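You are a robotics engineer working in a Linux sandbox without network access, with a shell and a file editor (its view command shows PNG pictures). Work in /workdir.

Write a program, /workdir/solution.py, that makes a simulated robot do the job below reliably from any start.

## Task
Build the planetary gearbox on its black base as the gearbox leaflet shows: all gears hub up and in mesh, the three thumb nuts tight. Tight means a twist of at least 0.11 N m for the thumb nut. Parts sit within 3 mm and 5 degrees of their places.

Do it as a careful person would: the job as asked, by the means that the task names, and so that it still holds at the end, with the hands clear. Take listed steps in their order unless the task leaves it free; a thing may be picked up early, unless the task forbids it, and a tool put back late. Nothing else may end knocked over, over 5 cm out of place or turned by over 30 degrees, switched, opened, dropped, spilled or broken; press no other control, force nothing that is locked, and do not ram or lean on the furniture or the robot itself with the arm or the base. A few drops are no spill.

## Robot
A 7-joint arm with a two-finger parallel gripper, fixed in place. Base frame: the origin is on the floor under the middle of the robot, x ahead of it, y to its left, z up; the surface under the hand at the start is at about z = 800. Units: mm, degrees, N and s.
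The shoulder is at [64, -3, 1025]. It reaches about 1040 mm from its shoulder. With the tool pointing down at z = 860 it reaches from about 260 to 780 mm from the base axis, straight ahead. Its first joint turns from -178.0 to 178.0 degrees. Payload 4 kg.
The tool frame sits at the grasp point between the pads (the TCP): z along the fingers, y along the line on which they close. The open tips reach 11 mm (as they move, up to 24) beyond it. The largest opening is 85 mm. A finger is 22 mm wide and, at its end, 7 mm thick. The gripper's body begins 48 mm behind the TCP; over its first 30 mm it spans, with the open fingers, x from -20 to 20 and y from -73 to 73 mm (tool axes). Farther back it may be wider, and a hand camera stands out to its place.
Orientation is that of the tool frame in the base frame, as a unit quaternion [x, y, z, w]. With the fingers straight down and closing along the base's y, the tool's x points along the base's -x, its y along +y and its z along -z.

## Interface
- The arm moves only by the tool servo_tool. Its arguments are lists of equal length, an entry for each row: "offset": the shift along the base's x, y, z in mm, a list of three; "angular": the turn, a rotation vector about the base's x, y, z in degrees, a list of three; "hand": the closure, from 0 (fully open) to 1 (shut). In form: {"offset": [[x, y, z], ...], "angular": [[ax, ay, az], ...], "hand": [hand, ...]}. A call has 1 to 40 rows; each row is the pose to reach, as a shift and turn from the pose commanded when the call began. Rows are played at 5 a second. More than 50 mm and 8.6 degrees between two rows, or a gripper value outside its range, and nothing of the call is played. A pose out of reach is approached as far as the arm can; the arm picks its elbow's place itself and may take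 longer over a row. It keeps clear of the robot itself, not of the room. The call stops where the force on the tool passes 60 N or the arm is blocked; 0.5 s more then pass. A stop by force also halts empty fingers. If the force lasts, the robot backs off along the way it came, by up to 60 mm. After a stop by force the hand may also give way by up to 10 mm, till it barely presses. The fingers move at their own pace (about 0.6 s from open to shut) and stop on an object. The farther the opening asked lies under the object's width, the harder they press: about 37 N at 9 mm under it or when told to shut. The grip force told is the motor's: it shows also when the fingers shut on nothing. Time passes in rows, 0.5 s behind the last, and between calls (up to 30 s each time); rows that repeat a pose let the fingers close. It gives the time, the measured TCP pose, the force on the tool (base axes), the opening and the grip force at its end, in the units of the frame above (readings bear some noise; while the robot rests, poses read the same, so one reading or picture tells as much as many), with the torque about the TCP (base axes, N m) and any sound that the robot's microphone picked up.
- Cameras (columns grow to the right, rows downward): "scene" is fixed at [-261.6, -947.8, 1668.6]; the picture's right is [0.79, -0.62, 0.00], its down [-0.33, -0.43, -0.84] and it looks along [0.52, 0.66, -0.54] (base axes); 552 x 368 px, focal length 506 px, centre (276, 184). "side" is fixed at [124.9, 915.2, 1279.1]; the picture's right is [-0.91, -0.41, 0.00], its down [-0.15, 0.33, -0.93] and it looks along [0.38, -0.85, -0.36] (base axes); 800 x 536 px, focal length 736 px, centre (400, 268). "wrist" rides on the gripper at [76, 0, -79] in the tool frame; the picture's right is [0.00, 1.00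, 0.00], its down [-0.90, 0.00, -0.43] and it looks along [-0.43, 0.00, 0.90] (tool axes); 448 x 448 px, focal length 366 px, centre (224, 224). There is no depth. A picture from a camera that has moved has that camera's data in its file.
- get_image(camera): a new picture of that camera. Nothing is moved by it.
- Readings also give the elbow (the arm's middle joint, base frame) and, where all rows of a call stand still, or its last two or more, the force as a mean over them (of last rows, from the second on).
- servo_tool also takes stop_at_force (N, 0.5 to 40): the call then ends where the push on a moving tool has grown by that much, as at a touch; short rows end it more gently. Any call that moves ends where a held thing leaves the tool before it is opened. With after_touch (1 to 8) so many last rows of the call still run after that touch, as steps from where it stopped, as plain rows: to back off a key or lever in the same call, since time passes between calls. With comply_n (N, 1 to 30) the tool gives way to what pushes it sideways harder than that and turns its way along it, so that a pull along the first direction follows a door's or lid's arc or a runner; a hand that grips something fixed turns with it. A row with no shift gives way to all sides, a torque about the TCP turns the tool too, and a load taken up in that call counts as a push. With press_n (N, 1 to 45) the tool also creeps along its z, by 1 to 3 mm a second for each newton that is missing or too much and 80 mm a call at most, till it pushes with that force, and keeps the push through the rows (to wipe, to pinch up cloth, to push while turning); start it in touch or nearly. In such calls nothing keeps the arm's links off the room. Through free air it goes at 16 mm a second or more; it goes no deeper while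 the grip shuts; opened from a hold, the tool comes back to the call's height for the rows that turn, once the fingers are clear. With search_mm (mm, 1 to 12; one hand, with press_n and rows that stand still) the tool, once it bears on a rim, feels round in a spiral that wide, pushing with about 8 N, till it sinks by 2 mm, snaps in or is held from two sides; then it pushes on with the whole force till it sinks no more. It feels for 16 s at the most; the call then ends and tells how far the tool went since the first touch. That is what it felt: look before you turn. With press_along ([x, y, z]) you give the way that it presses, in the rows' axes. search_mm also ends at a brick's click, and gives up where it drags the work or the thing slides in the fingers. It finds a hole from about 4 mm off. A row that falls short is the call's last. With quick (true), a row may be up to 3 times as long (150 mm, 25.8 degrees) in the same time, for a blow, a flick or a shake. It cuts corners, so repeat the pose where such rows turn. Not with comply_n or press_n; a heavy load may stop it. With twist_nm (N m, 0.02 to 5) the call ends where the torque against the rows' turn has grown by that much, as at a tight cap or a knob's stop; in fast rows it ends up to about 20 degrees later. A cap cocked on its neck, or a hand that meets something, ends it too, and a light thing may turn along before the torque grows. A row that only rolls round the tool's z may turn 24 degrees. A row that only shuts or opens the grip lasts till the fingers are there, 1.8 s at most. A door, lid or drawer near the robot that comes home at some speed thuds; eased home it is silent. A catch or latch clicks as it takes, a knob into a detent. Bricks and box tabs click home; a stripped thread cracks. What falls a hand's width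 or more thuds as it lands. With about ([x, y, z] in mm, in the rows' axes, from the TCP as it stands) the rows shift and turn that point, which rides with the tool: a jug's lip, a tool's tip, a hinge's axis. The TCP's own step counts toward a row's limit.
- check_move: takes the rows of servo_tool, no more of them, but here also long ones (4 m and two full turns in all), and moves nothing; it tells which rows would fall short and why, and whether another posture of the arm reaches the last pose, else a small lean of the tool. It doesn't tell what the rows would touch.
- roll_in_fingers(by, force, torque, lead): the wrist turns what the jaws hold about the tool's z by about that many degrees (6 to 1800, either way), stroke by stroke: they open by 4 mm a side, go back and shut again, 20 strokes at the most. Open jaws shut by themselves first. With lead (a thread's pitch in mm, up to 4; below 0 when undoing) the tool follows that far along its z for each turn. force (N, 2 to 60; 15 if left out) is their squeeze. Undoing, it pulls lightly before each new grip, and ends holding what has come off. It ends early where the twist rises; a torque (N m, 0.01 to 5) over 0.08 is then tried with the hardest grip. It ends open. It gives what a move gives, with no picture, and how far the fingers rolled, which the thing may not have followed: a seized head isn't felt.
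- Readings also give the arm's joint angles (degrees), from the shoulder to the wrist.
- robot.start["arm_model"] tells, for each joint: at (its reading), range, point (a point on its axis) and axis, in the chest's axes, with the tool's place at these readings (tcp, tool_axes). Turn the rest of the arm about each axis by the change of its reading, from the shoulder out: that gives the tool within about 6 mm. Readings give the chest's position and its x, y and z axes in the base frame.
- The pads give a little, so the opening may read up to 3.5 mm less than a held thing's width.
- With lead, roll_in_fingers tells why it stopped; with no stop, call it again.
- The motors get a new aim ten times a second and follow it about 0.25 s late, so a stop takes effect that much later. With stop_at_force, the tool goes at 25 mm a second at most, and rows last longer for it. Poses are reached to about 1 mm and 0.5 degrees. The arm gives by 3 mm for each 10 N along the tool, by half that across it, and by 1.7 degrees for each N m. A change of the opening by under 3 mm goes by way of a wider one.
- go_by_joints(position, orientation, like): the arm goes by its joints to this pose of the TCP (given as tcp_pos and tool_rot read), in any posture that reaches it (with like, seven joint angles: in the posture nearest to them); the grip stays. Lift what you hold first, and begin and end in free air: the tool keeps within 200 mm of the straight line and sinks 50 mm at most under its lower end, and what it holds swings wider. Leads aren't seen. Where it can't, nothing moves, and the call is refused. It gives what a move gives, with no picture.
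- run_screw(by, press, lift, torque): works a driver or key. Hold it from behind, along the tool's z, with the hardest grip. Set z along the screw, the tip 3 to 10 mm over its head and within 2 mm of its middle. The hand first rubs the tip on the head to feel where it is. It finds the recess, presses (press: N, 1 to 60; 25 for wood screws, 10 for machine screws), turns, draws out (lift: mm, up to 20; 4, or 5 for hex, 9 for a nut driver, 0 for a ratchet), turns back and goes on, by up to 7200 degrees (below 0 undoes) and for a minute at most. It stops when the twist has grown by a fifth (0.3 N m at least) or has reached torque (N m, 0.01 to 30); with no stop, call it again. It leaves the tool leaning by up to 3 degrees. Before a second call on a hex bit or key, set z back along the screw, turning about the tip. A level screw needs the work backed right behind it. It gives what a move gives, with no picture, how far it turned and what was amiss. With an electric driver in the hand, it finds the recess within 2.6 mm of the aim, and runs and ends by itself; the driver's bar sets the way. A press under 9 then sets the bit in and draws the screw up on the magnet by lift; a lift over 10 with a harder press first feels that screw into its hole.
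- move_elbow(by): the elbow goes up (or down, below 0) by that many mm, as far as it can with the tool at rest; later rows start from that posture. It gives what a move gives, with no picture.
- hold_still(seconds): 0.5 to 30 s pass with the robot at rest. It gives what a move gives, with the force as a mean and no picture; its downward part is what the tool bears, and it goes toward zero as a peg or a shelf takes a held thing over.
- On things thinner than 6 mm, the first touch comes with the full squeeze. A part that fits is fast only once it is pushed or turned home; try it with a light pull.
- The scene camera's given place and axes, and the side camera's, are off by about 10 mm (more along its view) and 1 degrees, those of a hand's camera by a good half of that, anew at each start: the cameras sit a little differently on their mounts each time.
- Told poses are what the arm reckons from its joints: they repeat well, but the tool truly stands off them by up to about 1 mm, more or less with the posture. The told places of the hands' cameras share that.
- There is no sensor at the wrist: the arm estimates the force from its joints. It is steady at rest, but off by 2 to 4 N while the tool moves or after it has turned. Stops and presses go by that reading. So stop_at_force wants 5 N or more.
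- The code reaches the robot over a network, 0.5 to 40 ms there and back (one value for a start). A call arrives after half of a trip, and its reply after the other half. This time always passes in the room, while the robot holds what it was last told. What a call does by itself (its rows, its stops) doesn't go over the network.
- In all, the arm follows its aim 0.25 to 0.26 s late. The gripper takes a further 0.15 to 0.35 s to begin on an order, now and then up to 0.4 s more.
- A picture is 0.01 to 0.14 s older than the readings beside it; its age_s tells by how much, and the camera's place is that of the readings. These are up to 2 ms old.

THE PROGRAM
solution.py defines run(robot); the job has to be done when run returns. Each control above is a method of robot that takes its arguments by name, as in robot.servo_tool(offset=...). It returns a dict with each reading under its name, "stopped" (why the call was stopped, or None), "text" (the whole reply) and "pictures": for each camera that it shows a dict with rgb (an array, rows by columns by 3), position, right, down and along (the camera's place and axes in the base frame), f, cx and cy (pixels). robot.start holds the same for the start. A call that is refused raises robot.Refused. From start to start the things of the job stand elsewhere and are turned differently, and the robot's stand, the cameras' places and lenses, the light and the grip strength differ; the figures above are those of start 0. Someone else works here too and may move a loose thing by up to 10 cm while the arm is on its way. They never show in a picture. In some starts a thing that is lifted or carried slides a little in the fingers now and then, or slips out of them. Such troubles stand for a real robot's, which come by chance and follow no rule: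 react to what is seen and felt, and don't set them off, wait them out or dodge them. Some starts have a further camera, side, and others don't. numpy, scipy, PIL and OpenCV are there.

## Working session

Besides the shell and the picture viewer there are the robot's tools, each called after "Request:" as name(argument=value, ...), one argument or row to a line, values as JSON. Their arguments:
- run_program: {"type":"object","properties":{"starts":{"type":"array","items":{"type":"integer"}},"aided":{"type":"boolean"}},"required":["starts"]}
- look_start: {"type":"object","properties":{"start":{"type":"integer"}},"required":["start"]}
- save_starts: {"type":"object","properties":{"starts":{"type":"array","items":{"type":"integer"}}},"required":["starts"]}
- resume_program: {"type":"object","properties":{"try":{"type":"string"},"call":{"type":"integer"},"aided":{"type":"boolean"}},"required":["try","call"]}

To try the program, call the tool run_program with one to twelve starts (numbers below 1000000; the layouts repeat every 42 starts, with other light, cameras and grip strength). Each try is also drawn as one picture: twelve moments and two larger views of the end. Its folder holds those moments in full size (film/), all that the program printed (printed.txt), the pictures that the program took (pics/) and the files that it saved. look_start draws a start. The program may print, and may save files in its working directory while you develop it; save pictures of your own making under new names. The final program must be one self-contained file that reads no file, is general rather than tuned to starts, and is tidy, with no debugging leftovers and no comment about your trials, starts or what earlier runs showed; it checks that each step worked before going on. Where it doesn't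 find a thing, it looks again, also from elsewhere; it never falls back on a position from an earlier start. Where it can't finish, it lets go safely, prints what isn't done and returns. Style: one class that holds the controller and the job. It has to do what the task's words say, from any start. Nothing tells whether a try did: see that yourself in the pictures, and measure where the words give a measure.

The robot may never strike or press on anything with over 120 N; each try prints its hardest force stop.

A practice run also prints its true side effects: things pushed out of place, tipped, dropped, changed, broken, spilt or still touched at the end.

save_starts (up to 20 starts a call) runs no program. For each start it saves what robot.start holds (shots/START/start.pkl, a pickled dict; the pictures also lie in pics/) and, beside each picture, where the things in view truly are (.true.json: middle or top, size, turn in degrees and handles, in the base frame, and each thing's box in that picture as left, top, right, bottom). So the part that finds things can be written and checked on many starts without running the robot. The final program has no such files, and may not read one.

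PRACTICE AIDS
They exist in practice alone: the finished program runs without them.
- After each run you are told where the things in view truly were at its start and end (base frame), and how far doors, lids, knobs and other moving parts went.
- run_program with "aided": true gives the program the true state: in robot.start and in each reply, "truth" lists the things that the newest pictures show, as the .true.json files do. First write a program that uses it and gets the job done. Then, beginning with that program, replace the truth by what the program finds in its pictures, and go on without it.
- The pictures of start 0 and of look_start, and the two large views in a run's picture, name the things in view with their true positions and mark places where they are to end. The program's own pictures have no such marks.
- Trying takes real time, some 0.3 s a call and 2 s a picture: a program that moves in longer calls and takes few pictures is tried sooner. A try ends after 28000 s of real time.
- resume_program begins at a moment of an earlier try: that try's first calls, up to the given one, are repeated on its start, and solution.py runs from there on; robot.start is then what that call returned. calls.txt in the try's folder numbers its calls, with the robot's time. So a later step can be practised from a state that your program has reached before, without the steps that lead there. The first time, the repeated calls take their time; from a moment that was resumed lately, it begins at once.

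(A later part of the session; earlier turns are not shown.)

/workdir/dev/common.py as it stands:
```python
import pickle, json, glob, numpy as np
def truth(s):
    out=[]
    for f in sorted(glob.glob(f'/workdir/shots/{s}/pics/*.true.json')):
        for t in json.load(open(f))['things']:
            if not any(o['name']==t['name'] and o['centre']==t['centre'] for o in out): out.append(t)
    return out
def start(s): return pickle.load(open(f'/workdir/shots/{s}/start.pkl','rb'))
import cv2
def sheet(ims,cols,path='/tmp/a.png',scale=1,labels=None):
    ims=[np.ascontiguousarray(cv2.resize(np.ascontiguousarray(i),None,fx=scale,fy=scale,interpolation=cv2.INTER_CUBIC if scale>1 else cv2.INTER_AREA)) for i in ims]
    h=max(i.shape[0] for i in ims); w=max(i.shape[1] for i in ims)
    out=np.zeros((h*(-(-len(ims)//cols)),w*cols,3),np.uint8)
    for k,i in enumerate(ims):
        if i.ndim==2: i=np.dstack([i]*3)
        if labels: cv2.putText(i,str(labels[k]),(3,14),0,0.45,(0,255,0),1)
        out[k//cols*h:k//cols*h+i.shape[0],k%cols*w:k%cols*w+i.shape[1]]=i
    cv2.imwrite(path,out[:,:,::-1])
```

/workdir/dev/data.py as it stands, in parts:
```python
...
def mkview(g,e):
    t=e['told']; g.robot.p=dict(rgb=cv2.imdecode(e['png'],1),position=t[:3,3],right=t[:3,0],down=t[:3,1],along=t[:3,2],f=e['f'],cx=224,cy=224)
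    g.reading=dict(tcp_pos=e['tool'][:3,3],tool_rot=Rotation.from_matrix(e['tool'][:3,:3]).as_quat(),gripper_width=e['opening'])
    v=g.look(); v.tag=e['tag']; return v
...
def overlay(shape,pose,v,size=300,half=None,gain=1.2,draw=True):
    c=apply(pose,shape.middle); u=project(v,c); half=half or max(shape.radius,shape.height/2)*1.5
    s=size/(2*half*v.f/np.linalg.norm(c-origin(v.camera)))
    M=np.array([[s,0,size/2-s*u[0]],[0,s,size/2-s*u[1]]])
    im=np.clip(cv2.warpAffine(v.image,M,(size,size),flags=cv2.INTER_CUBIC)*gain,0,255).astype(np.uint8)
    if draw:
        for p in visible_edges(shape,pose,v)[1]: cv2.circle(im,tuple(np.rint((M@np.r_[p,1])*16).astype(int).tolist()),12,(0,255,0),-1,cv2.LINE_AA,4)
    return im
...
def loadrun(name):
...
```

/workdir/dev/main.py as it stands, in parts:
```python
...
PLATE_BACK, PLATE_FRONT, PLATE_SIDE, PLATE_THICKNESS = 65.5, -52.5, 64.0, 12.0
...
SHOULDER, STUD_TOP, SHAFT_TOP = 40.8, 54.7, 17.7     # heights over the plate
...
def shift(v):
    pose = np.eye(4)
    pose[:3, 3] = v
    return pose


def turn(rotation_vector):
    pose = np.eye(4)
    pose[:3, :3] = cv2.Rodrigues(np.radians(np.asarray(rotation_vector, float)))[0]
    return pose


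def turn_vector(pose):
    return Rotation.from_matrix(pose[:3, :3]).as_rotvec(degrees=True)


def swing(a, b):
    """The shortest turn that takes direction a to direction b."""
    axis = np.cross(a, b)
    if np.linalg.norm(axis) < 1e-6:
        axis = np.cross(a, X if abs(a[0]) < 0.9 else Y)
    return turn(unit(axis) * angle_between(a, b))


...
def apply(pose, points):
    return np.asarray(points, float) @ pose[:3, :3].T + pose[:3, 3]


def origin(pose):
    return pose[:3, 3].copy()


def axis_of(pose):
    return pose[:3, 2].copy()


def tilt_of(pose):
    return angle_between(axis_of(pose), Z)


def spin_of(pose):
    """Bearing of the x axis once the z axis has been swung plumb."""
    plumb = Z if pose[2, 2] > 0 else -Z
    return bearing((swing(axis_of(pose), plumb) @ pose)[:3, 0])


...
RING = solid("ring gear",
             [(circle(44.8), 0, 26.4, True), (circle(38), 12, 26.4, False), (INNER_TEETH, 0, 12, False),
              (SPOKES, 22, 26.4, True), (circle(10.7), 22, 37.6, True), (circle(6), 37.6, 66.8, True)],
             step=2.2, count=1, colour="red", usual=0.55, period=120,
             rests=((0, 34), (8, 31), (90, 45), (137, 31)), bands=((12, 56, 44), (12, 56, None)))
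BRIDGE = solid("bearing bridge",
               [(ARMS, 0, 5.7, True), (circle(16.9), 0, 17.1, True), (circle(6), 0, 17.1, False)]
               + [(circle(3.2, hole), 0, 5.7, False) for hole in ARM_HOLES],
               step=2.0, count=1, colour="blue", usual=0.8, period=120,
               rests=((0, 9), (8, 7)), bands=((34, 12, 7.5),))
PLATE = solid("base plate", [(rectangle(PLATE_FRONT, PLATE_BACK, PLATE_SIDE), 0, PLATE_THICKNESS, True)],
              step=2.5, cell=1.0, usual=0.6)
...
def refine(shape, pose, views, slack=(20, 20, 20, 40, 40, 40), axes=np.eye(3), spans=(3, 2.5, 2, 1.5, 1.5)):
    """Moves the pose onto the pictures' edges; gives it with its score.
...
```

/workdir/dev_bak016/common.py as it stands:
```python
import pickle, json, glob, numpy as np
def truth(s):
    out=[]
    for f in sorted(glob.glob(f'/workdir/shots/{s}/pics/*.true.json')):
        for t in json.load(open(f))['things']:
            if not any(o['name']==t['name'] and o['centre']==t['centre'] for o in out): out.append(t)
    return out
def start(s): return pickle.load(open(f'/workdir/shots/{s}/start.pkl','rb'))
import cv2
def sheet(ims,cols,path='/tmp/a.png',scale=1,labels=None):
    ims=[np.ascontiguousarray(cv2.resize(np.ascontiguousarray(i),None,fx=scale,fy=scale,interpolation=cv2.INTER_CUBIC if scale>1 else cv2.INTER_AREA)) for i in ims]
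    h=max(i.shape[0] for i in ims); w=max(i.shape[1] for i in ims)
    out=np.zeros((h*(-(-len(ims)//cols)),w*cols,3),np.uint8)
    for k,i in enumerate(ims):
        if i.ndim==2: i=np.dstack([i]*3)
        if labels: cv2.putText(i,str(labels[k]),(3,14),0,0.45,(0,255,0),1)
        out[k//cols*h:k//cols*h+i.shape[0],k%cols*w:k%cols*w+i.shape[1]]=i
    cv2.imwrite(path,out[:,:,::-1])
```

```bash
cd /workdir/dev; cat p7_handle.py; cat t_dev.py; cat mk.sh
```

```text
    # ------------------------------------------------------------ taking and moving parts

    def workable(self, pose):
        """Whether the arm can reach the pose, back out of it along the fingers and rise from there."""
        return all(self.posture(shift(up * Z) @ pose @ shift(-back * Z)) is not None
                   for up, back in ((0, 0), (0, APPROACH), (60, 0)))

    def grasps(self, part, candidates, give=4.5, narrowing=1.0):
        """Of the candidate holds, those that touch nothing else, best first.

        `give` is the doubt about the width; `narrowing` lets the fingers' sides come nearer to things.
        """
        found = []
        for (hold, width, penalty), gap in itertools.product(candidates, (11, 6)):
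            pose = part.pose @ hold
            fingers = np.r_[finger_points(width + gap), finger_points(width - 2)] * [narrowing, 1, 1]
            lean = 180 - tilt_of(pose)
            if lean < MOST_LEAN and all(self.clearance(pose @ shift(-back * Z), fingers) > 0.6
                                        for back in (0, 15, 30, APPROACH)):
                cost = penalty + lean ** 2 / 150 + 0.03 * abs(self.roll_of(pose)) + 11 - gap
                cost += 12 * (self.clearance(pose, fingers, roomy=True) < 0.6) + 20 * abs(pose[2, 1])
                found.append(SimpleNamespace(hold=hold, width=width, gap=gap, give=give, cost=cost + self.whim()))
        for grasp in sorted(found, key=lambda g: g.cost):
            if self.workable(part.pose @ grasp.hold):
                yield grasp

    def free_spot(self, shape):
        """The flat place within easy reach that has the most room round it."""
        heights = self.maps[2]
        flat = (cv2.morphologyEx(heights, cv2.MORPH_GRADIENT, np.ones((3, 3))) < 0.5) & self.bench_top
        room = np.minimum(ndimage.distance_transform_edt(flat), shape.radius + 45)
        room += 0.3 * np.minimum(ndimage.distance_transform_edt(heights < self.bench + 40), 150)
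        rows, columns = np.mgrid[:MAP_SIZE[0]:5, :MAP_SIZE[1]:5].reshape(2, -1)
        points = map_points(self.base, rows, columns, heights[rows, columns])
        beyond = np.maximum(np.abs(np.linalg.norm((points - self.shoulder)[:, :2], axis=1) - 520) - 60, 0)
        return points[np.argmax(room[rows, columns] - 0.3 * beyond
                                - 0.05 * np.linalg.norm(points - origin(self.base), axis=1))]

    def plan_move(self, part):
        """A grasp, and a pose in the open to set the part down in: upright if one turn can do it."""
        shape, spot = part.shape, self.free_spot(part.shape)
        dead_ends = []
        for tilt, height in [rest for rest in shape.rests if rest[0] in (0, 90, 180)]:
            for grasp, target in self.moves(part, spot + height * Z, tilt):
                if any(angle_between(axis_of(target), axis) < 12 for axis in dead_ends):
                    continue
                if tilt != 90 or any(self.moves(new_part(shape, target), spot + shape.middle, 0)):
                    return grasp, target
                dead_ends.append(axis_of(target))
        return self.plan_rescue(part, spot)

    def plan_rescue(self, part, spot):
        """Any grasp at all on a part that is hemmed in, and a pose to set it down in just as it lies."""
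        middle = middle_of(part)
        height = middle[2] - apply(part.pose, part.shape.skin)[:, 2].min() + 0.5
        grasps = (grasp for narrowing in (1, 0.85, 0.7, 0.55)
                  for grasp in self.grasps(part, straddles(part, self.base), 25, narrowing))
        for grasp in itertools.islice(grasps, 20):
            for heading in self.azimuth(spot) - self.azimuth(middle) + np.array([0, 45, -45, 90, -90]):
                pose = placed(turn(Z * heading) @ part.pose, part.shape.middle, spot + height * Z) @ grasp.hold
                pose = shift(max(0.0, 1.2 - self.clearance(pose, finger_points(grasp.width + 8))) * Z) @ pose
                if self.workable(pose):
                    return grasp, pose @ inverse(grasp.hold)
        return None, None

    def moves(self, part, point, tilt):
        """Grasps and poses, best first, for setting a part down at a tilt with its middle at a point."""
        outward = towards(self.azimuth(point))
        pitches = [pitch for pitch in range(-170, 181, 10) if abs(abs(pitch) - tilt) < MOST_LEAN]
        for end_over_end in (0, 180) if part.shape is PIN and tilt_of(part.pose) > 45 else (0,):
            part.pose = part.pose @ placed(turn(X * end_over_end), part.shape.middle, part.shape.middle)
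            found = []
            for grasp in itertools.islice(self.grasps(part, holds(part, part.shape.bands, pitches)), 60):
                fingers = finger_points(grasp.width + 8)
                for attitude in set_down_attitudes(grasp.hold, tilt):
                    pose = placed(attitude, part.shape.middle, point) @ grasp.hold
                    lean = 180 - tilt_of(pose)
                    drop = max(0.0, 1.2 - self.clearance(pose, fingers)) if lean < MOST_LEAN else np.inf
                    if drop < 3:
                        cost = grasp.cost + lean ** 2 / 150 + 6 * drop + 0.03 * abs(self.roll_of(pose))
                        found.append((cost + 60 * abs(axis_of(attitude) @ outward), grasp, shift(drop * Z) @ pose))
            for _, grasp, pose in sorted(found, key=lambda move: move[0]):
                if self.workable(pose):
                    yield grasp, pose @ inverse(grasp.hold)

    def holding(self):
        return self.held is not None and self.reading["grip_force"] > 3 and self.opening > 4

    def pick(self, part, grasp):
        """Takes the part and lifts it; says whether it is in the hand as planned."""
        self.chart_obstacles()
        self.open_in_the_clear(grasp.width + grasp.gap)
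        if not self.travel(part.pose @ grasp.hold @ shift(-APPROACH * Z)):
            return False
        pose, score = refine(part.shape, part.pose, [self.look()], slack=(2, 2, 0.15, 0.2, 0.2, 2))
        if score > 0.3:
            part.pose = pose
            self.settle(part)
        elif not part.misses:
            return False
        pose = part.pose @ grasp.hold
        self.glide(pose @ shift(-34 * Z))
        if self.glide(pose, speed=25, stop_at_force=10) or self.glide(pose, speed=15, stop_at_force=10):
            self.set_opening(0)
        if self.closure < 1 or self.opening < 4 or not -grasp.give < self.opening - grasp.width < grasp.give / 2:
            self.set_opening(grasp.width + grasp.gap)
            self.glide(pose @ shift(-APPROACH * Z), speed=80)
            return False
        self.held = SimpleNamespace(shape=part.shape, width=grasp.width, grip=centred(inverse(self.tool) @ part.pose))
        self.forget(part)
        self.check_grip()
        lifted = self.glide(shift(30 * unit(Z - axis_of(self.aim))) @ self.aim, speed=25, stop_at_force=14)
        if self.holding() and not lifted:
            self.loose.append(self.let_go())
        return self.holding()

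    def check_grip(self):
        """Measures how the part lies in the fingers, where it may have slid or turned."""
        view = self.look()
        pose, self.held.score = held_pose(self.held.shape, self.held.grip, view)
        self.held.grip = centred(inverse(view.tool) @ pose)

    def carry(self, target):
        """Brings the held part to a pose in free air and checks on it; says whether it is still held."""
        for _ in range(2):
            if self.holding() and self.travel(target @ inverse(self.held.grip)) and self.holding():
                self.check_grip()
                return True
        return False

    def lower(self, target, speed=8):
        """Lowers the held part until it bears on something; gives its height over the target pose."""
        for _ in range(2):
            self.glide(shift(-(self.height_over(target) + 5) * Z) @ self.aim, speed, stop_at_force=9)
            if self.height_over(target) < 1.2:
                break
        return self.height_over(target)

    def height_over(self, target):
        return (self.tool @ self.held.grip)[2, 3] - target[2, 3]

    def let_go(self, gap=4):
        """Opens the fingers a little and draws them back."""
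        part = new_part(self.held.shape, self.tool @ self.held.grip, score=2.0)
        self.set_opening(self.held.width + gap)
        self.held = None
        self.glide(self.aim @ shift(-APPROACH * Z), speed=80)
        return part

    def set_down(self, target):
        """Puts the held part on the bench; says whether it got there."""
        if not self.carry(shift(20 * Z) @ target):
            return False
        self.glide(shift(6 * Z) @ target @ inverse(self.held.grip), speed=25, stop_at_force=10)
        self.lower(target, speed=6)
        self.loose.append(self.let_go(gap=10))
        self.chart_obstacles()
        return True

    def empty_hand(self):
        """Puts down a part that did not go in; if it has slipped out, the bench has to be surveyed anew."""
        if self.holding():
            spot = self.free_spot(self.held.shape)
            self.set_down(shift(spot) @ turn(Z * spin_of(self.attitude(spot) @ self.held.grip)))
        if self.holding():
            raise RuntimeError(f"the {self.held.shape.name} could not be put down")
        if self.held:
            self.held, self.loose = None, []

    def fetch(self, shape, place):
        """Gets a part into the hand, held so that it can be fitted; first sets it upright if need be."""
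        while self.setbacks < 12:
            part = self.locate(shape)
            self.chart_obstacles(without=part)
            small, tilt = shape.radius < 20, tilt_of(part.pose)
            pitches = () if tilt > (1 if small else 20) else (0,) if small else (0, -7, 7, -14, 14)
            grasp = next((g for g in itertools.islice(self.grasps(part, holds(part, shape.bands[:1], pitches)), 40)
                          if self.choose_seat(shape, place, inverse(g.hold)) is not None), None)
            grasp, target = (grasp, None) if grasp else self.plan_move(part)
            taken = grasp and self.pick(part, grasp)
            if taken and target is None:
                return
            self.setbacks += 0.3 if taken and self.set_down(target) else 1
            part.misses += not taken and not self.held
            if grasp is None or part.misses > 1 + (part.score > SURE):
                self.dismiss(part)
            self.empty_hand()
            if np.linalg.norm(middle_of(part) - origin(self.base)) < 150:
                self.view_base()
        raise RuntimeError(f"the {shape.name} could not be taken and fitted")

    def tooth_phase(self, shape):
        spins = [spin_of(inverse(self.base) @ gear.pose) for gear in self.fitted_of(shape)]
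        return np.angle(np.exp(12j * np.radians(spins)).sum(), deg=True) / 12

    def seat_spins(self, shape):
        """The turns about its axis, on the base, at which a part goes in."""
        if shape is PLANET:
            return 15 - self.tooth_phase(SUN) + np.arange(0, 360, 30)
        if shape is RING:
            return 5 + self.tooth_phase(PLANET) / 3 + np.arange(0, 360, 10)
        return POST_ANGLES if shape is BRIDGE else np.arange(0, 360, 6)

    def choose_seat(self, shape, place, grip):
        """Of a part's equally good final poses at a place on the base, the one that suits the hand best."""
        fingers, choices = finger_points(shape.bands[0][0] + 4), []
        for spin in self.seat_spins(shape):
            pose = self.base @ shift(place) @ turn(Z * spin) @ inverse(grip)
            roll = self.roll_of(pose)
            if abs(roll) < 145 and self.headroom(apply(pose, BODY_POINTS), 6) > 4:
                crowding = sum(self.headroom(apply(pose, fingers), margin) < -1.5 for margin in (1, 2, 4, 6))
                choices.append((15 * crowding + 0.05 * abs(roll) + 0.02 * abs(roll - self.roll_of(self.aim)), pose))
        pose = self.cheapest(choices)
        return None if pose is None else pose @ grip


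import time, pickle, traceback, resource
np.set_printoptions(precision=2,suppress=True,linewidth=200)
cv2.setNumThreads(1)
def ps(p): return f"{origin(p)} tilt {tilt_of(p):.1f} spin {spin_of(p):.1f}"
class Spy:
    def __init__(s,robot): s.r=robot; s.n=0; s.start=robot.start; s.Refused=robot.Refused; s.d=None; s.truth=[]
    def __getattr__(s,name):
        def call(**k):
            r=getattr(s.r,name)(**k); s.n+=1
            if name!='get_image' and 'tcp_pos' in r:
                o={a:b for a,b in k.items() if a not in('offset','angular','hand','position','orientation','like')}
                if 'offset' in k: o=f"{len(k['offset'])}r {np.array(k['offset'][-1])} {np.array(k['angular'][-1]).round(1)} {o or ''}"
                extra={a:b for a,b in r.items() if not a.startswith('stopped') and a not in('stops so far','out of reach, approached as far as the arm can','mean force','stopped','text','clock','tcp_pos','tool_rot','force','wrist_torque','gripper_width','grip_force','joint angles','elbow',"joints allow a turn about the tool's z of",'chest position','chest axes','truth','pictures')}
                open('log.txt','a').write(f"   #{s.n} {r['clock']} {name[:5]} {o} -> {r['tcp_pos']} F{r['force']} T{r['wrist_torque']} w{r['gripper_width']}/{r['grip_force']} q{np.round(r['joint angles']).astype(int).tolist()} {(r['stopped'] or '').replace('the force on the tool changed by as much as was asked; the commanded pose now lies on the row','TOUCH').replace(chr(39)+'s line, as far along as the tool got','')} {extra or ''}\n")
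            if r.get('truth'): s.truth=r['truth']
            return r
        return call
class Dev(GearboxBuilder):
    tag='base'; nv=0
    def note(self,*a): open('log.txt','a').write(f"@{self.robot.n} v{self.nv-1} "+' '.join(f'{x:.2f}' if isinstance(x,(float,np.floating)) else str(x) for x in a)+'\n')
    def recognise(self,*a,**k):
        self.last=super().recognise(*a,**k); return self.last
    def build(self):
        try: super().build()
        except Exception: self.note(traceback.format_exc()); raise
    def look(self):
        v=super().look(); h=self.held
        pickle.dump(dict(truth=self.robot.truth,tag=self.tag,n=self.robot.n,png=cv2.imencode('.png',v.image)[1],told=v.told,tool=v.tool,opening=v.opening,f=v.f,centre=v.centre,base=self.base,err=self.mount_error,mount=self.mount,
            held=h and (h.shape.name,h.grip),parts=[(p.shape.name,p.pose) for p in self.loose],fitted=[(p.shape.name,p.pose) for p in self.fitted]),open('V.pkl','ab'))
        v.index=self.nv; self.nv+=1
        return v
def trace(name,show):
    f=getattr(GearboxBuilder,name,None)
    if f is None: return
    def g(self,*a,**k):
        old=self.tag; self.tag=name; before=self.held and self.held.grip
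        r=f(self,*a,**k); self.tag=old
        try: self.note(name.upper(),*show(self,r,before,*a))
        except Exception as e: self.note(name.upper(),r,'(log error)',e)
        return r
    setattr(Dev,name,g)
trace('find_base',lambda s,r,b:(ps(s.base),origin(s.mount_error),turn_vector(s.mount_error)))
trace('survey',lambda s,r,b,*a:[np.round(s.arrivals).tolist()]+[f"\n      {p.shape.name} {middle_of(p).round(0)} t{tilt_of(p.pose):.0f} s{p.score:.2f}" for p in s.loose])
trace('inspect',lambda s,r,b,p,sh,l:(r,sh.name,middle_of(s.last),'tilt',tilt_of(s.last.pose),'score',s.last.score,'was',p.score))
trace('pick',lambda s,r,b,p,g:(r,p.shape.name,middle_of(p),'pitch',180-tilt_of(g.hold),'roll',s.roll_of(s.tool),'gap',g.gap,'w',s.opening,s.reading['grip_force']))
trace('check_grip',lambda s,r,b,*a:(s.held.shape.name,origin(s.held.grip)-origin(b),turn_vector(s.held.grip@inverse(b)),s.held.score))
trace('plan_move',lambda s,r,b,p:(ps(r[1]@r[0].hold),'part',ps(r[1])))
trace('plan_rescue',lambda s,r,b,p,spot:(ps(p.pose@r[0].hold),'width',r[0].width,'cost',r[0].cost))
for n in ('fit','set_down','empty_hand','insert','start_thread','tighten','lower','roll_nut'): trace(n,lambda s,r,b,*a:(r,))
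trace('confirm',lambda s,r,b,p,*a:(r,p.shape.name,p.score))
trace('view_base',lambda s,r,b:(len(r),ps(s.base),[round(spin_of(inverse(s.base)@g.pose)%30,1) for g in s.fitted[3:7]],))
def run(robot):
    t=time.time(); d=Dev(Spy(robot))
    try: d.run()
    except Exception: print(traceback.format_exc()[-600:]); d.note(traceback.format_exc())
    print('fitted',len(d.fitted),'real',round(time.time()-t),'cpu',round(time.process_time()),'MB',resource.getrusage(0).ru_maxrss//1000)
#!/bin/bash
# mk.sh dev -> solution.py with logging tail; mk.sh final -> the clean program
cd /workdir/dev
if [ "$1" = final ]; then cat p[0-9]_*.py > ../solution.py; else cat p[0-9]_*.py t_dev.py $2 > ../solution.py; fi
python3 -m py_compile ../solution.py
```

```bash
cd /workdir/dev; export OMP_NUM_THREADS=1 OPENBLAS_NUM_THREADS=1; cat > t30.py <<'E'
from data import *
g,E=loadrun('017_start95')
V=[mkview(g,e) for e in E[136:140]]; V0=[mkview(g,e) for e in E[127:131]]
e=E[135]; held=e['tool']@e['held'][1]
seat=shift(apply(g.base,SHOULDER*Z))@turn(Z*spin_of(held))
print(origin(seat),spin_of(seat),spin_of(g.base))
for spin in range(-15,15,5):
    p,s=refine(BRIDGE,seat@turn(Z*spin),V,slack=(0.6,0.6,0.5,0.1,0.1,5)); print(spin,origin(p)-origin(seat),spin_of(p),s)
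p,s=refine(BRIDGE,seat,V,spans=(6,5,4,3,2,1.5)); print('free',origin(p)-origin(seat),tilt_of(p),spin_of(p),s)
plate=g.base@shift(-PLATE_THICKNESS*Z)
for W in (V0,V):
    q,s=refine(PLATE,plate,W,slack=(9,9,0.01,0.01,0.01,9),spans=(6,5,4,3,2,1.5)); print('plate',origin(q)-origin(plate),spin_of(q),s)
sheet([overlay(BRIDGE,seat,v,400) for v in V]+[overlay(BRIDGE,seat,v,400,draw=False) for v in V],4)
E
python3 t30.py; cat ../runs/017_start95/printed.txt; ls ../runs/017_start95
```

```text
[500.77 225.3  906.37] 44.84615084594964 44.99161513825348
-15 [ 0.35 -0.24  0.12] 29.799845424120008 0.15518046278677305
-10 [ 0.29 -0.54 -0.07] 34.99995742237446 0.14017107245877478
-5 [ 0.3  -0.24 -0.31] 39.35553490375547 0.1475212890151445
0 [ 0.41 -0.34  0.14] 45.09727233241987 0.16462719130894887
5 [ 0.07 -0.32 -0.35] 49.7508954547782 0.1546968310507593
10 [-0.43 -0.09 -0.56] 55.84127197410799 0.3811083487125745
free [ 1.19 -1.16 -0.27] 1.3965717582273605 46.39218146955212 0.2421477462424395
plate [-0.51 -0.49 -0.  ] 45.01442837327237 1.0653336305358956
plate [-0.39 -0.55 -0.  ] 44.99173913377477 1.034688671262043
Not finished: no bearing bridge was found. Still to fit: 1 x bearing bridge, 3 x thumb nut.
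fitted 8 real 2183 cpu 471 MB 361
V.pkl
calls.txt
film
film.png
log.txt
pics
printed.txt
solution.py
```

View /tmp/a.png

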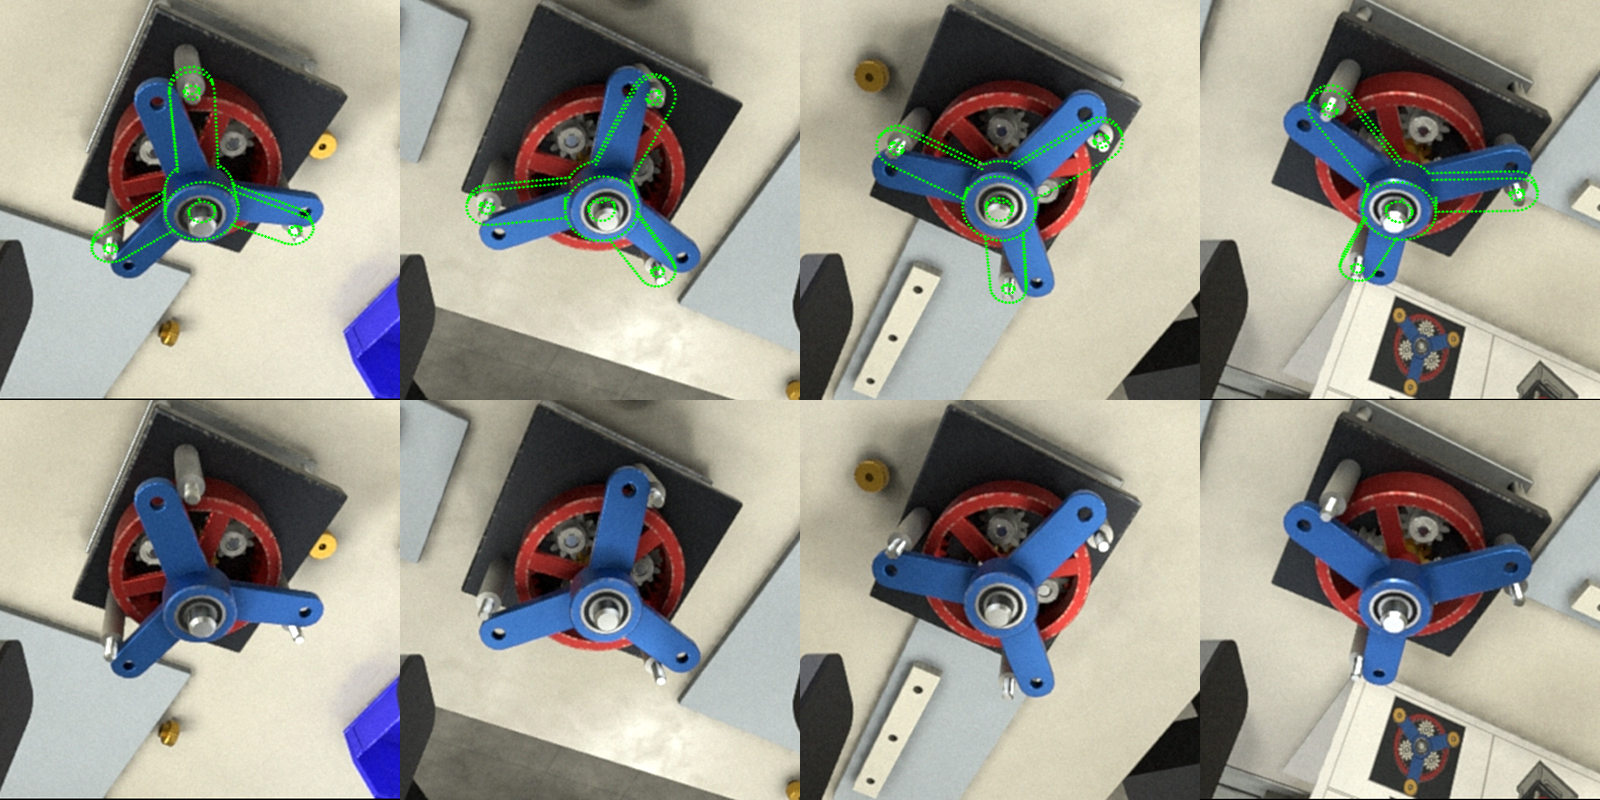

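```bash
cd /workdir/dev; export OMP_NUM_THREADS=1 OPENBLAS_NUM_THREADS=1; cat > t30.py <<'E'
from data import *
g,E=loadrun('017_start95')
V0=[mkview(g,e) for e in E[127:131]]
ring=[p for n,p in E[135]['fitted'] if n=='ring gear'][0]
p,s=refine(RING,ring,V0); print('ring',origin(p)-origin(g.base),turn_vector(swing(Z,axis_of(p))),s)
V=[mkview(g,e) for e in E[136:140]]
best=max((refine(RING,ring@turn(Z*k),V) for k in range(-20,21,4)),key=lambda r:r[1]); p,s=best; print('ring after',origin(p)-origin(g.base),turn_vector(swing(Z,axis_of(p))),spin_of(p)-spin_of(ring),s)
ims=[]
for k in (133,134,135):
    e=E[k]; v=mkview(g,e)
    pose=e['tool']@e['held'][1] if e['held'] else [p for n,p in e['parts'] if n=='bearing bridge'][0]
    q,s=refine(BRIDGE,pose,[v],slack=(2,2,0.05,0.1,0.1,5)); print(k,origin(q)-origin(pose),spin_of(q)-spin_of(pose),s)
    ims.append(overlay(BRIDGE,pose,v,600,half=80))
sheet(ims,3)
E
python3 t30.py; sed -n 328,356p ../runs/017_start95/log.txt | cut -c1-220; grep FIND_BASE ../runs/017_start95/log.txt
```

```text
ring [-0.81  0.3   0.37] [-0.3   0.43  0.  ] 1.0744157575567648
ring after [ 1.25 -0.97 -0.13] [-0.15 -0.39  0.  ] 7.141722377700582 0.5575737488022089
133 [-0.6  -1.08 -0.02] -0.08229353409327445 1.0647557842825126
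134 [0.29 0.26 0.02] -0.06894202020554374 0.9928555247605854
135 [0.29 0.13 0.03] -0.039097374232618165 0.952070578989116
@354 v121 FIT None
   #355 698.2 go_by {} -> [402.1, 96.4, 940.3] F[1.4, -2.5, 0.2] T[0.52, 0.2, -0.21] w85.0/0.1 q[12, 8, -3, 121, 0, 41, -88]  
   #357 703.4 go_by {} -> [444.0, 117.7, 941.9] F[0.2, -2.1, 0.4] T[0.55, -0.11, -0.22] w85.0/0.0 q[15, 22, -2, 99, 1, 64, 0]  
@358 v123 INSPECT True ring gear [421.06 115.92 832.82] tilt 0.20 score 1.18 was 1.18
   #359 705.6 servo 3r [0. 0. 0.] [-0. -0. -0.]  -> [443.6, 117.7, 941.6] F[2.2, -1.3, 0.4] T[0.39, 0.28, -0.21] w23.0/0.1 q[15, 22, -2, 99, 1, 64, 0]  
   #360 706.9 go_by {} -> [420.8, 116.0, 916.3] F[1.1, -1.5, 0.0] T[0.61, 0.07, -0.1] w23.8/0.0 q[16, 19, -3, 110, 1, 51, 0]  
   #362 707.9 servo 2r [ -0.12   0.09 -13.76] [-0.  -0.   0.2]  -> [421.0, 115.4, 901.9] F[-0.6, -2.3, 0.0] T[0.48, -0.13, -0.17] w23.8/0.1 q[17, 20, 0, 111, 0, 49, 0]  
   #363 710.0 servo 8r [  0.   0. -34.] [-0.  0. -0.] {'stop_at_force': 10} -> [421.3, 115.9, 868.1] F[0.5, 0.0, -0.1] T[0.11, 0.09, 0.14] w23.8/0.0 q[17, 24, 0, 114, 0, 42, 0]  
   #364 711.7 servo 3r [0. 0. 0.] [-0.  0. -0.]  -> [421.3, 115.9, 868.1] F[1.2, 0.0, -0.9] T[0.09, 0.09, 0.1] w12.1/20.9 q[17, 24, -1, 114, 0, 42, 1]  
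@365 v125 CHECK_GRIP ring gear [ 0.45  0.   -0.03] [ 0.   -0.03  0.06] 1.08
   #366 714.3 servo 8r [ 0.  0. 30.] [-0.  0. -0.] {'stop_at_force': 14} -> [421.2, 115.8, 898.2] F[0.2, 2.0, -2.0] T[-0.25, -0.08, -0.22] w12.1/21.1 q[17, 20, -1, 112, 0, 48, 1]  
@366 v125 PICK True ring gear [420.94 116.06 833.06] pitch 0.00 roll 0.93 gap 11 w 12.10 21.10
   #367 716.3 servo 7r [  0.   0. 105.] [-0.  0. -0.]  -> [421.2, 115.8, 1003.4] F[-0.7, 1.1, -1.3] T[-0.28, 0.1, -0.19] w12.1/20.5 q[17, 12, -1, 100, 0, 67, 1]  
   #368 718.0 go_by {} -> [500.8, 225.7, 1002.7] F[-0.6, -0.1, -1.3] T[-0.09, -0.2, -0.04] w12.1/21.0 q[26, 28, -1, 78, 0, 74, -4]  
   #369 718.9 servo 2r [ 0.    0.   -4.49] [-0. -0. -0.]  -> [501.0, 225.6, 999.1] F[-0.7, 0.0, -0.3] T[-0.14, -0.11, -0.1] w12.1/20.3 q[26, 28, -1, 79, 0, 74, -4]  
@370 v126 CHECK_GRIP ring gear [ 0.25  0.   -0.05] [ 0.   -0.07  0.09] 1.09
   #371 720.6 servo 4r [ -0.3   -0.13 -10.05] [ 0.  -0.1  0.1] {'stop_at_force': 10} -> [500.6, 224.9, 988.3] F[1.0, 0.1, -2.0] T[0.12, 0.02, 0.22] w12.1/20.6 q[26, 28, -2, 80, 0, 72, -3]  
   #372 729.0 servo 39r [  0.     0.   -59.38] [-0.  0. -0.] {'stop_at_force': 9} -> [500.1, 225.5, 934.1] F[-1.5, -1.0, 5.4] T[-0.18, 0.12, 0.04] w12.1/21.2 q[26, 31, -2, 86, 1, 63, -4]  
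@372 v126 LOWER 0.18
@372 v126 INSERT True
   #373 731.3 servo 3r [0. 0. 0.] [-0.  0. -0.]  -> [500.1, 225.5, 934.0] F[0.9, -0.5, -0.8] T[-0.12, 0.12, 0.06] w16.4/0.0 q[26, 31, -2, 86, 1, 63, -4]  
   #374 732.8 servo 5r [ 0.12  0.05 48.  ] [-0.  0. -0.]  -> [500.7, 225.1, 977.7] F[-2.1, -0.4, -1.4] T[0.24, -0.18, -0.28] w16.4/0.0 q[26, 28, -2, 82, 1, 70, -4]  
   #375 734.7 servo 3r [0. 0. 0.] [-0.  0. -0.]  -> [500.7, 225.1, 977.6] F[-1.8, -0.6, -1.3] T[0.26, -0.13, -0.24] w85.0/0.1 q[26, 28, -2, 82, 1, 70, -4]  
   #376 742.1 go_by {} -> [446.2, 237.6, 1020.6] F[-2.4, -1.2, 1.1] T[-0.1, -0.3, -0.14] w85.0/0.0 q[32, 18, 1, 90, 0, 67, 130]  
   #378 747.3 go_by {} -> [506.4, 259.6, 1026.2] F[-1.8, -0.7, 0.1] T[-0.14, -0.18, -0.13] w85.0/0.2 q[30, 26, 0, 77, 0, 72, 42]  
   #380 752.2 go_by {} -> [528.3, 198.3, 1026.0] F[0.9, 1.6, -0.8] T[-0.21, 0.24, -0.38] w85.0/0.1 q[23, 25, 0, 79, 0, 71, -41]  
   #382 757.5 go_by {} -> [467.9, 177.3, 1020.4] F[-0.2, -0.7, 0.1] T[-0.11, 0.14, -0.05] w85.0/0.1 q[24, 16, 0, 92, 0, 66, -131]  
@383 v130 VIEW_BASE 4 [500.77 225.3  865.57] tilt 0.0 spin 45.0 [29.3, 18.8, 16.4, 16.8]
@383 v130 CONFIRM True ring gear 1.07
@29 v13 FIND_BASE [500.77 225.3  865.57] tilt 0.0 spin 45.0 [-3.56 -1.26 15.44] [-0.08 -0.64  0.97]
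```

View /tmp/a.png

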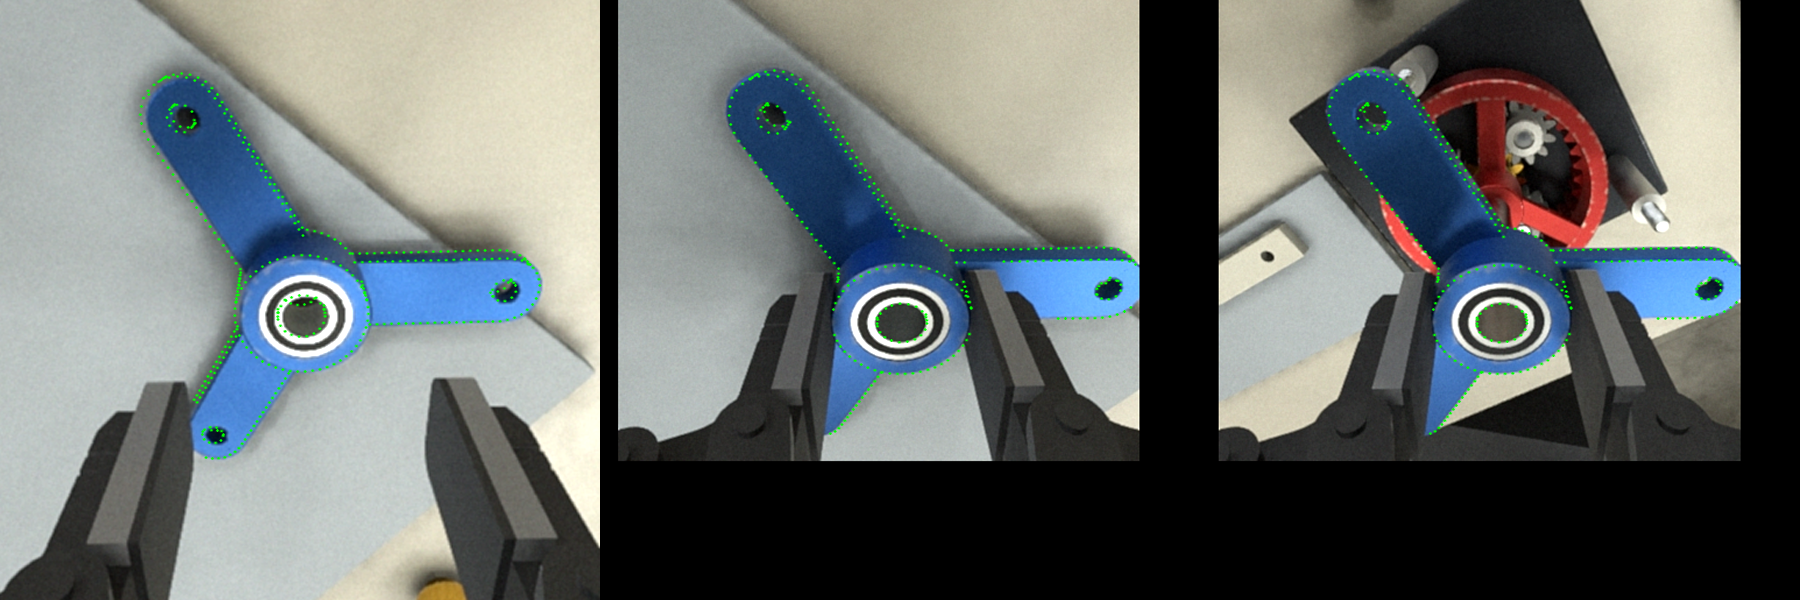

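```bash
cd /workdir/runs; for d in 01[2-7]_*; do [ -f $d/log.txt ] && python3 - $d <<'E'
import sys,re
d=sys.argv[1]; L=open(d+'/log.txt').read().split('\n')
on=False; out=[]
for l in L:
    if 'FIND_BASE' in l: fb=l.split('spin')[1]
    if 'PICK True bearing' in l: on=True; out.append('|')
    if on and 'LOWER' in l: out.append(l.split()[-1])
    if on and 'CHECK_GRIP' in l: out.append(l.split('bridge')[1])
    if on and 'search_mm' in l: out.append('srch')
    if on and 'CONFIRM' in l: on=False; out.append('C'+l.split()[-1])
if out: print(d,' '.join(out),'  ',fb)
E
done
```

```text
012_start1 |  [ 0.09 -0.45 -0.02] [-0.    0.29 -0.12] 1.03 0.58 C0.93     -0.4 [0.97 0.16 3.15] [ 0.02 -0.5  -0.24]
012_start2 |  [-0.01 -0.05 -0.03] [0.03 0.33 0.  ] 1.01 0.38 C0.91     0.1 [-1.12  2.85  0.33] [ 0.28  0.72 -0.26]
012_start26 |  [ 0.35 -0.16 -0.01] [ 0.06  0.65 -0.15] 1.02 0.54 C0.92     0.4 [ 4.21  0.85 15.41] [ 0.16  0.58 -0.43]
012_start3 |  [0.37 0.12 0.01] [-0.07  0.01  0.12] 1.02 0.57 C0.86     -0.5 [ 2.13 -1.44  5.71] [ 0.26 -0.29 -0.26]
012_start33 |  [-0.61 -0.26 -0.03] [ 0.01 -0.04  0.47] 0.74 10.00 10.29 10.30 srch 10.59 10.49  [-0.65  0.24 -0.  ] [-0.01 -0.06 -0.2 ] 0.35 -3.51  [ 0.2  -0.72  0.01] [ 0.03 -0.1   0.46] 1.07 |  [0.4  0.39 0.01] [-0.   -0.06  0.18] 1.01 0.70 C0.97     0.4 [ 1.5  -4.8   6.98] [-0.49  0.54 -0.33]
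012_start40 |  [0.4  0.23 0.  ] [-0.01  0.14  0.13] 0.98 0.01 C0.88     -0.1 [ 4.11  5.13 -1.48] [ 0.05 -0.17 -0.22]
012_start41 |  [ 0.27 -0.02 -0.04] [-0.09 -0.15 -0.06] 1.01 0.01 C0.95     0.1 [-1.27  3.9   3.56] [-0.99 -0.58 -0.01]
012_start5 |  [-0.4  -0.2  -0.01] [ 0.02 -0.   -0.15] 0.99 0.17 C0.88     0.1 [-0.22  2.79  7.  ] [-0.17  0.24 -0.53]
013_start48 |  [-0.22  0.   -0.02] [-0.   -0.02  0.05] 0.90 0.46 C0.88     0.2 [ 0.36 -1.65 10.96] [ 0.08 -0.14 -0.06]
013_start49 |  [-0.39  0.    0.01] [ 0.   -0.01  0.1 ] 1.02 0.25 C0.84     0.1 [ 5.59 -1.   11.77] [-0.46 -0.4   0.03]
013_start52 |  [-0.25  0.   -0.04] [-0.   -0.04  0.13] 1.00 0.34 C0.95     -0.0 [-0.73  1.06  9.98] [0.24 0.04 0.1 ]
013_start53 |  [0.23 0.   0.  ] [-0.    0.05  0.32] 1.04 0.15 C0.98     45.1 [-4.41  3.09 -4.08] [ 0.01  0.07 -0.16]
013_start55 |  [ 0.33  0.   -0.  ] [ 0.    0.02 -0.08] 0.99 0.82 C0.92     -0.0 [ 7.99 -4.67  1.11] [-0.17  0.11 -0.12]
013_start59 |  [0.33 0.   0.02] [-0.    0.    0.13] 1.03 |  [0.14 0.   0.02] [0.   0.65 1.19] 0.75 0.46 C0.86     -0.0 [1.09 4.23 7.49] [-0.33  0.33 -0.31]
013_start68 |  [0.42 0.   0.02] [ 0.   -0.24 -0.01] 1.01 |  [-0.03  0.    0.03] [-0.    0.03  0.11] 0.90 0.69 C0.90     -0.0 [-0.53 -4.35  0.58] [ 0.3  -0.04 -0.18]
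014_start46 |  [ 0.21  0.   -0.  ] [0.   0.1  0.05] 0.95 -0.36 C0.85     0.0 [-0.42  1.47  1.01] [0.1  0.43 0.28]
014_start56 |  [-0.27  0.   -0.03] [ 0.    0.05 -0.09] 1.01 |  [-0.19  0.   -0.02] [-0.    0.02 -0.09] 1.00 0.57 C0.96     -0.1 [2.73 2.66 2.38] [-0.22 -0.41  0.01]
014_start58 |  [ 0.1   0.   -0.03] [ 0.   -0.05 -0.07] 1.01 0.59 C0.83     0.2 [ 5.22  5.09 -9.41] [ 0.03  0.52 -0.35]
014_start60 |  [-0.12  0.   -0.02] [-0.    0.12  0.04] 1.04 0.26 C0.95     -45.0 [-5.7  -5.19 10.25] [ 0.09  0.12 -0.31]
014_start61 |  [ 0.13  0.   -0.01] [ 0.   -0.04  0.07] 0.99 |  [-0.24  0.   -0.02] [0.   0.01 0.19] 0.97 -2.41 C0.88     0.1 [ 1.54  1.39 -9.41] [-0.33  0.4  -0.11]
014_start62 |  [-0.17  0.   -0.02] [ 0.    0.24 -0.03] 0.93 0.20 C0.92     0.1 [ 3.09  4.99 -3.84] [-0.22 -0.09 -0.1 ]
014_start64 |  [0.33 0.   0.03] [ 0.   -0.14  0.05] 0.96 1.25 C1.00     0.1 [5.03 9.3  7.55] [-0.95 -0.33 -0.08]
014_start65 |  [ 0.32  0.   -0.03] [-0.    0.06  0.07] 0.98 0.27 C0.91     -0.1 [-1.13 -2.15  5.56] [-0.09  0.49 -0.15]
015_start66 |  [ 0.04  0.   -0.  ] [ 0.01  0.01 -1.17] 1.01 -0.17 C0.94     0.0 [ 3.15 -0.55  2.01] [-0.6   0.36 -0.14]
015_start67 |  [-0.05  0.   -0.01] [-0.    0.15 -0.06] 1.01 0.65 C0.95     -0.1 [1.71 0.37 2.93] [-0.44 -0.4   0.1 ]
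015_start70 |  [-0.12  0.   -0.02] [ 0.   -0.08 -0.05] 0.99 -0.09 C0.95     -0.1 [1.54 3.22 6.59] [ 0.06 -0.46 -0.01]
015_start71 | C0.02     -0.0 [ 4.7   3.09 -4.78] [ 0.38  0.24 -0.45]
015_start74 |  [-0.07  0.   -0.04] [-0.    0.43 -0.22] 0.99 0.15 C0.91     -0.0 [ 0.22  1.7  11.23] [ 0.35  0.23 -0.08]
015_start77 |  [-0.4   0.   -0.01] [-0.   -0.08 -0.11] 0.99 0.20 C0.86     -0.1 [-0.53  7.2  -0.8 ] [0.59 0.43 0.77]
016_start84 |  [ 0.08  0.   -0.03] [-0.   -0.12 -0.23] 1.04 0.12 C0.89     -0.0 [1.81 2.04 3.36] [ 0.61  0.51 -0.2 ]
016_start85 |  [0.07 0.   0.  ] [ 0.   -0.04  0.16] 0.97 0.14 C0.87     0.0 [-1.57 -1.92 -7.26] [ 0.36 -0.12 -0.45]
016_start86 |  [ 0.45  0.   -0.03] [0.   0.06 0.14] 1.00 0.19 C0.90     -0.1 [-5.48  3.47 13.55] [-0.66  0.1  -0.03]
016_start87 |  [0.06 0.   0.01] [-0.    0.02  3.59] 1.02 -0.15 C0.89     0.1 [-1.91 -0.11 -9.64] [-0.69 -0.18  0.41]
016_start88 |  [0.28 0.   0.02] [-0.    0.09 -0.03] 1.00 0.15 C0.88     0.0 [-3.28  0.58  6.8 ] [-0.25 -0.42  0.29]
016_start89 |  [ 0.07  0.   -0.02] [-0.02 -0.1  -0.15] 0.93 -0.31 C0.89     -0.0 [-2.7   1.55  7.48] [0.67 0.04 0.26]
016_start90 |  [-0.7   0.   -0.03] [-0.   -0.01  0.03] 1.00 0.40 C0.89     -0.1 [-2.26  3.93  1.29] [ 0.37 -0.33  0.44]
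016_start91 |  [-0.46  0.   -0.01] [0.   0.11 0.18] 1.02 0.47 C0.87     0.1 [ 4.03  2.38 -3.39] [-0.96 -0.45  0.04]
016_start92 |  [0.21 0.   0.01] [0.   0.02 0.03] 0.96 0.61 C0.87     0.0 [ -1.13   2.92 -11.38] [ 0.25  0.29 -0.56]
016_start93 |  [-0.42  0.   -0.05] [ 0.   -0.05  0.06] 0.97 0.56 C0.93     0.0 [ 2.31 -4.85  9.13] [0.08 0.17 0.11]
017_start100 |  [-0.25  0.   -0.06] [ 0.   -0.04 -0.09] 1.02 0.09 C0.92     -0.1 [-0.79  4.32  5.97] [-0.01 -0.5   0.03]
017_start101 |  [-0.2   0.    0.02] [-0.    0.09 -0.03] 0.96 0.12 C0.88     -0.1 [-2.21  0.02  0.11] [0.5  0.77 0.16]
017_start102 |  [-0.11 -0.   -0.03] [-0.   -0.04  0.17] 0.99 -0.01 C0.86     -45.0 [-3.43 -2.49 -4.19] [ 0.22 -0.35  0.47]
017_start103 |  [-0.08  0.    0.03] [ 0.    0.27 -0.57] 1.01 0.72 C0.87     0.1 [ 1.39 -0.83  0.47] [ 0.14  0.39 -0.12]
017_start104 |  [-0.2   0.   -0.03] [ 0.02 -0.04 -0.13] 1.02 0.34 C0.90     0.0 [-5.96  3.15 -2.31] [0.67 0.14 0.26]
017_start94 |  [ 0.63  0.   -0.02] [0.   0.11 0.07] 1.00 0.30 C0.90     -0.0 [ 0.73 -0.09  1.23] [-0.26 -0.46  0.13]
017_start95 |  [ 0.29  0.   -0.02] [0.   0.1  0.04] 0.95 14.87 14.07 13.87 srch -1.53 C0.37     45.0 [-3.56 -1.26 15.44] [-0.08 -0.64  0.97]
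017_start96 |  [0.36 0.   0.05] [0.   0.11 0.06] 1.01 0.75 C0.89     -0.0 [1.03 1.54 4.68] [-0.3  -0.87 -0.23]
017_start97 |  [-0.19  0.   -0.02] [-0.    0.04 -0.09] 1.03 0.11 C0.91     -0.1 [ 2.12  2.59 10.  ] [0.45 0.36 1.01]
017_start98 |  [ 0.64  0.   -0.  ] [-0.    0.04  0.07] 1.05 0.01 C0.88     -0.1 [ 1.77 -0.18 -2.43] [ 0.17 -0.17  0.08]
017_start99 |  [0.07 0.   0.  ] [-0.    0.39 -0.13] 0.97 0.46 C0.89     -0.0 [ 0.18 -2.27 -2.19] [-0.46  0.26  0.05]
```

Request:
save_starts(
  starts=[95],
)

```text
shots/95: start.pkl, pics/000_scene.true.json, pics/000_wrist.true.json, pics/000_side.true.json
```

```bash
cd /workdir/dev; export OMP_NUM_THREADS=1 OPENBLAS_NUM_THREADS=1; python3 -c "
from common import *
for t in truth(95):
    if 'base' in t['name'] or 'post' in t['name'] or 'motor' in t['name']: print(t)
"; cat t_quick.py t_drop.py ed.py t28.py; sed -n 395,415p ../runs/017_start95/calls.txt | cut -c1-200
```

```text
{'name': 'gearbox base', 'centre': [505.0, 230.0, 860.0], 'size': [128.0, 118.0, 120.0], 'yaw': -45.0, 'tilt': 0, 'foot_top_z': [800.0, 920.0], 'box': [267, 154, 339, 227]}

Dev.tighten=lambda self,seat: True
_c=Dev.confirm
Dev.confirm=lambda self,part,seat,s: _c(self,part,5.6*Z+seat if part.shape is NUT else seat,s)

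# practice only: lets parts fall on and beside the base, to exercise the recovery
_fetch,_survey,_fit=Dev.fetch,Dev.survey,Dev.fit
def fit_(self,shape,*a,**k):
    if not hasattr(self,'rng'): self.rng=np.random.default_rng(int(np.asarray(self.robot.start['pictures']['wrist']['rgb']).sum()))
    self.todrop=self.rng.random()<DROP[shape.name]; self.nsurv=0
    return _fit(self,shape,*a,**k)
DROP={'planet pin':.4,'sun gear':.5,'planet gear':.35,'ring gear':.5,'bearing bridge':.5,'thumb nut':.5}
def survey_(self,*a,**k):
    self.nsurv+=1
    if self.nsurv>4: raise RuntimeError('harness: too many surveys')
    return _survey(self,*a,**k)
def fetch_(self,shape,seats):
    _fetch(self,shape,seats)
    if not self.todrop: return
    self.todrop=False; r=self.rng
    seat=self.choose_seat(shape,seats,self.held.grip)
    if seat is None: return
    hover={'planet pin':24,'sun gear':32,'planet gear':35,'ring gear':65,'bearing bridge':40,'thumb nut':22}[shape.name]
    off=0*Z if r.random()<.3 else r.uniform(5,85)*towards(r.uniform(0,360))
    tilt=turn(towards(r.uniform(0,360))*r.uniform(0,25 if shape.radius<20 else 8))
    pose=placed(tilt@seat,0*Z,origin(seat)+off+(hover+r.uniform(0,25))*Z)
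    pts=np.r_[apply(inverse(self.held.grip),np.r_[finger_points(self.opening+12),BODY_POINTS]),shape.skin]
    pose=shift(max(0,10-self.headroom(apply(pose,pts),6))*Z)@pose
    self.travel(pose@inverse(self.held.grip))
    self.note('DROP',shape.name,apply(inverse(self.base),origin(pose)),tilt_of(pose))
    self.set_opening(self.held.width+12); self.glide(shift(15*Z)@self.aim); self.set_opening(0)
Dev.fit,Dev.survey,Dev.fetch=fit_,survey_,fetch_
class F:
    def __init__(s,p): s.p='/workdir/dev/'+p; s.t=open(s.p).read()
    def __enter__(s): return s
    def __call__(s,a,b):
        assert s.t.count(a)==1,(s.t.count(a),a); s.t=s.t.replace(a,b)
    def between(s,a,b,new):
        i=s.t.index(a); j=s.t.index(b,i+1) if b else len(s.t); s.t=s.t[:i]+new+s.t[j:]
    def __exit__(s,t,*a):
        if t is None: open(s.p,'w').write(s.t)
# replays surveys of a run with the present code
from data import *
import time
def replay(name,idx,missing):
    g,E=loadrun(name); S=surveys(E); a,b=S[0]; g.first_views=[mkview(g,x) for x in E[a:b+1]] if idx else []
    a,b=S[idx]; V=[mkview(g,x) for x in E[a:b+1]]; g.base=E[a]['base']
    g.fitted=[new_part(BY[n],p,2) for n,p in E[a]['fitted']]
    it=iter(V); g.look_at=lambda *a,**k: next(it,None); g.open_in_the_clear=lambda o:None
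    t=time.time(); g.survey(missing,0)
    print(name,idx,f'{time.time()-t:.0f}s',np.round(g.arrivals).tolist(),' | '.join(f"{p.shape.name[-4:]} {middle_of(p).round().astype(int)} t{tilt_of(p.pose):.0f} s{p.score:.2f}" for p in g.loose if p.shape is missing or missing is None),flush=True)
for a in sys.argv[1:]:
    n,i,m=a.split(','); replay(n,int(i),globals().get(m))
395 781.8 s get_image
396 784.2 s servo_tool
397 785.8 s servo_tool
398 787.8 s go_by_joints
399 789.9 s go_by_joints
400 789.9 s get_image
401 791.5 s servo_tool
402 794.8 s servo_tool
403 796.4 s servo_tool
404 800.9 s servo_tool
405 802.4 s servo_tool
406 803.8 s servo_tool
407 808.4 s servo_tool
408 809.8 s servo_tool
409 811.3 s servo_tool
410 820.7 s servo_tool
411 822.0 s servo_tool
412 823.9 s servo_tool
413 825.4 s servo_tool
414 827.3 s servo_tool
415 835.2 s go_by_joints
```

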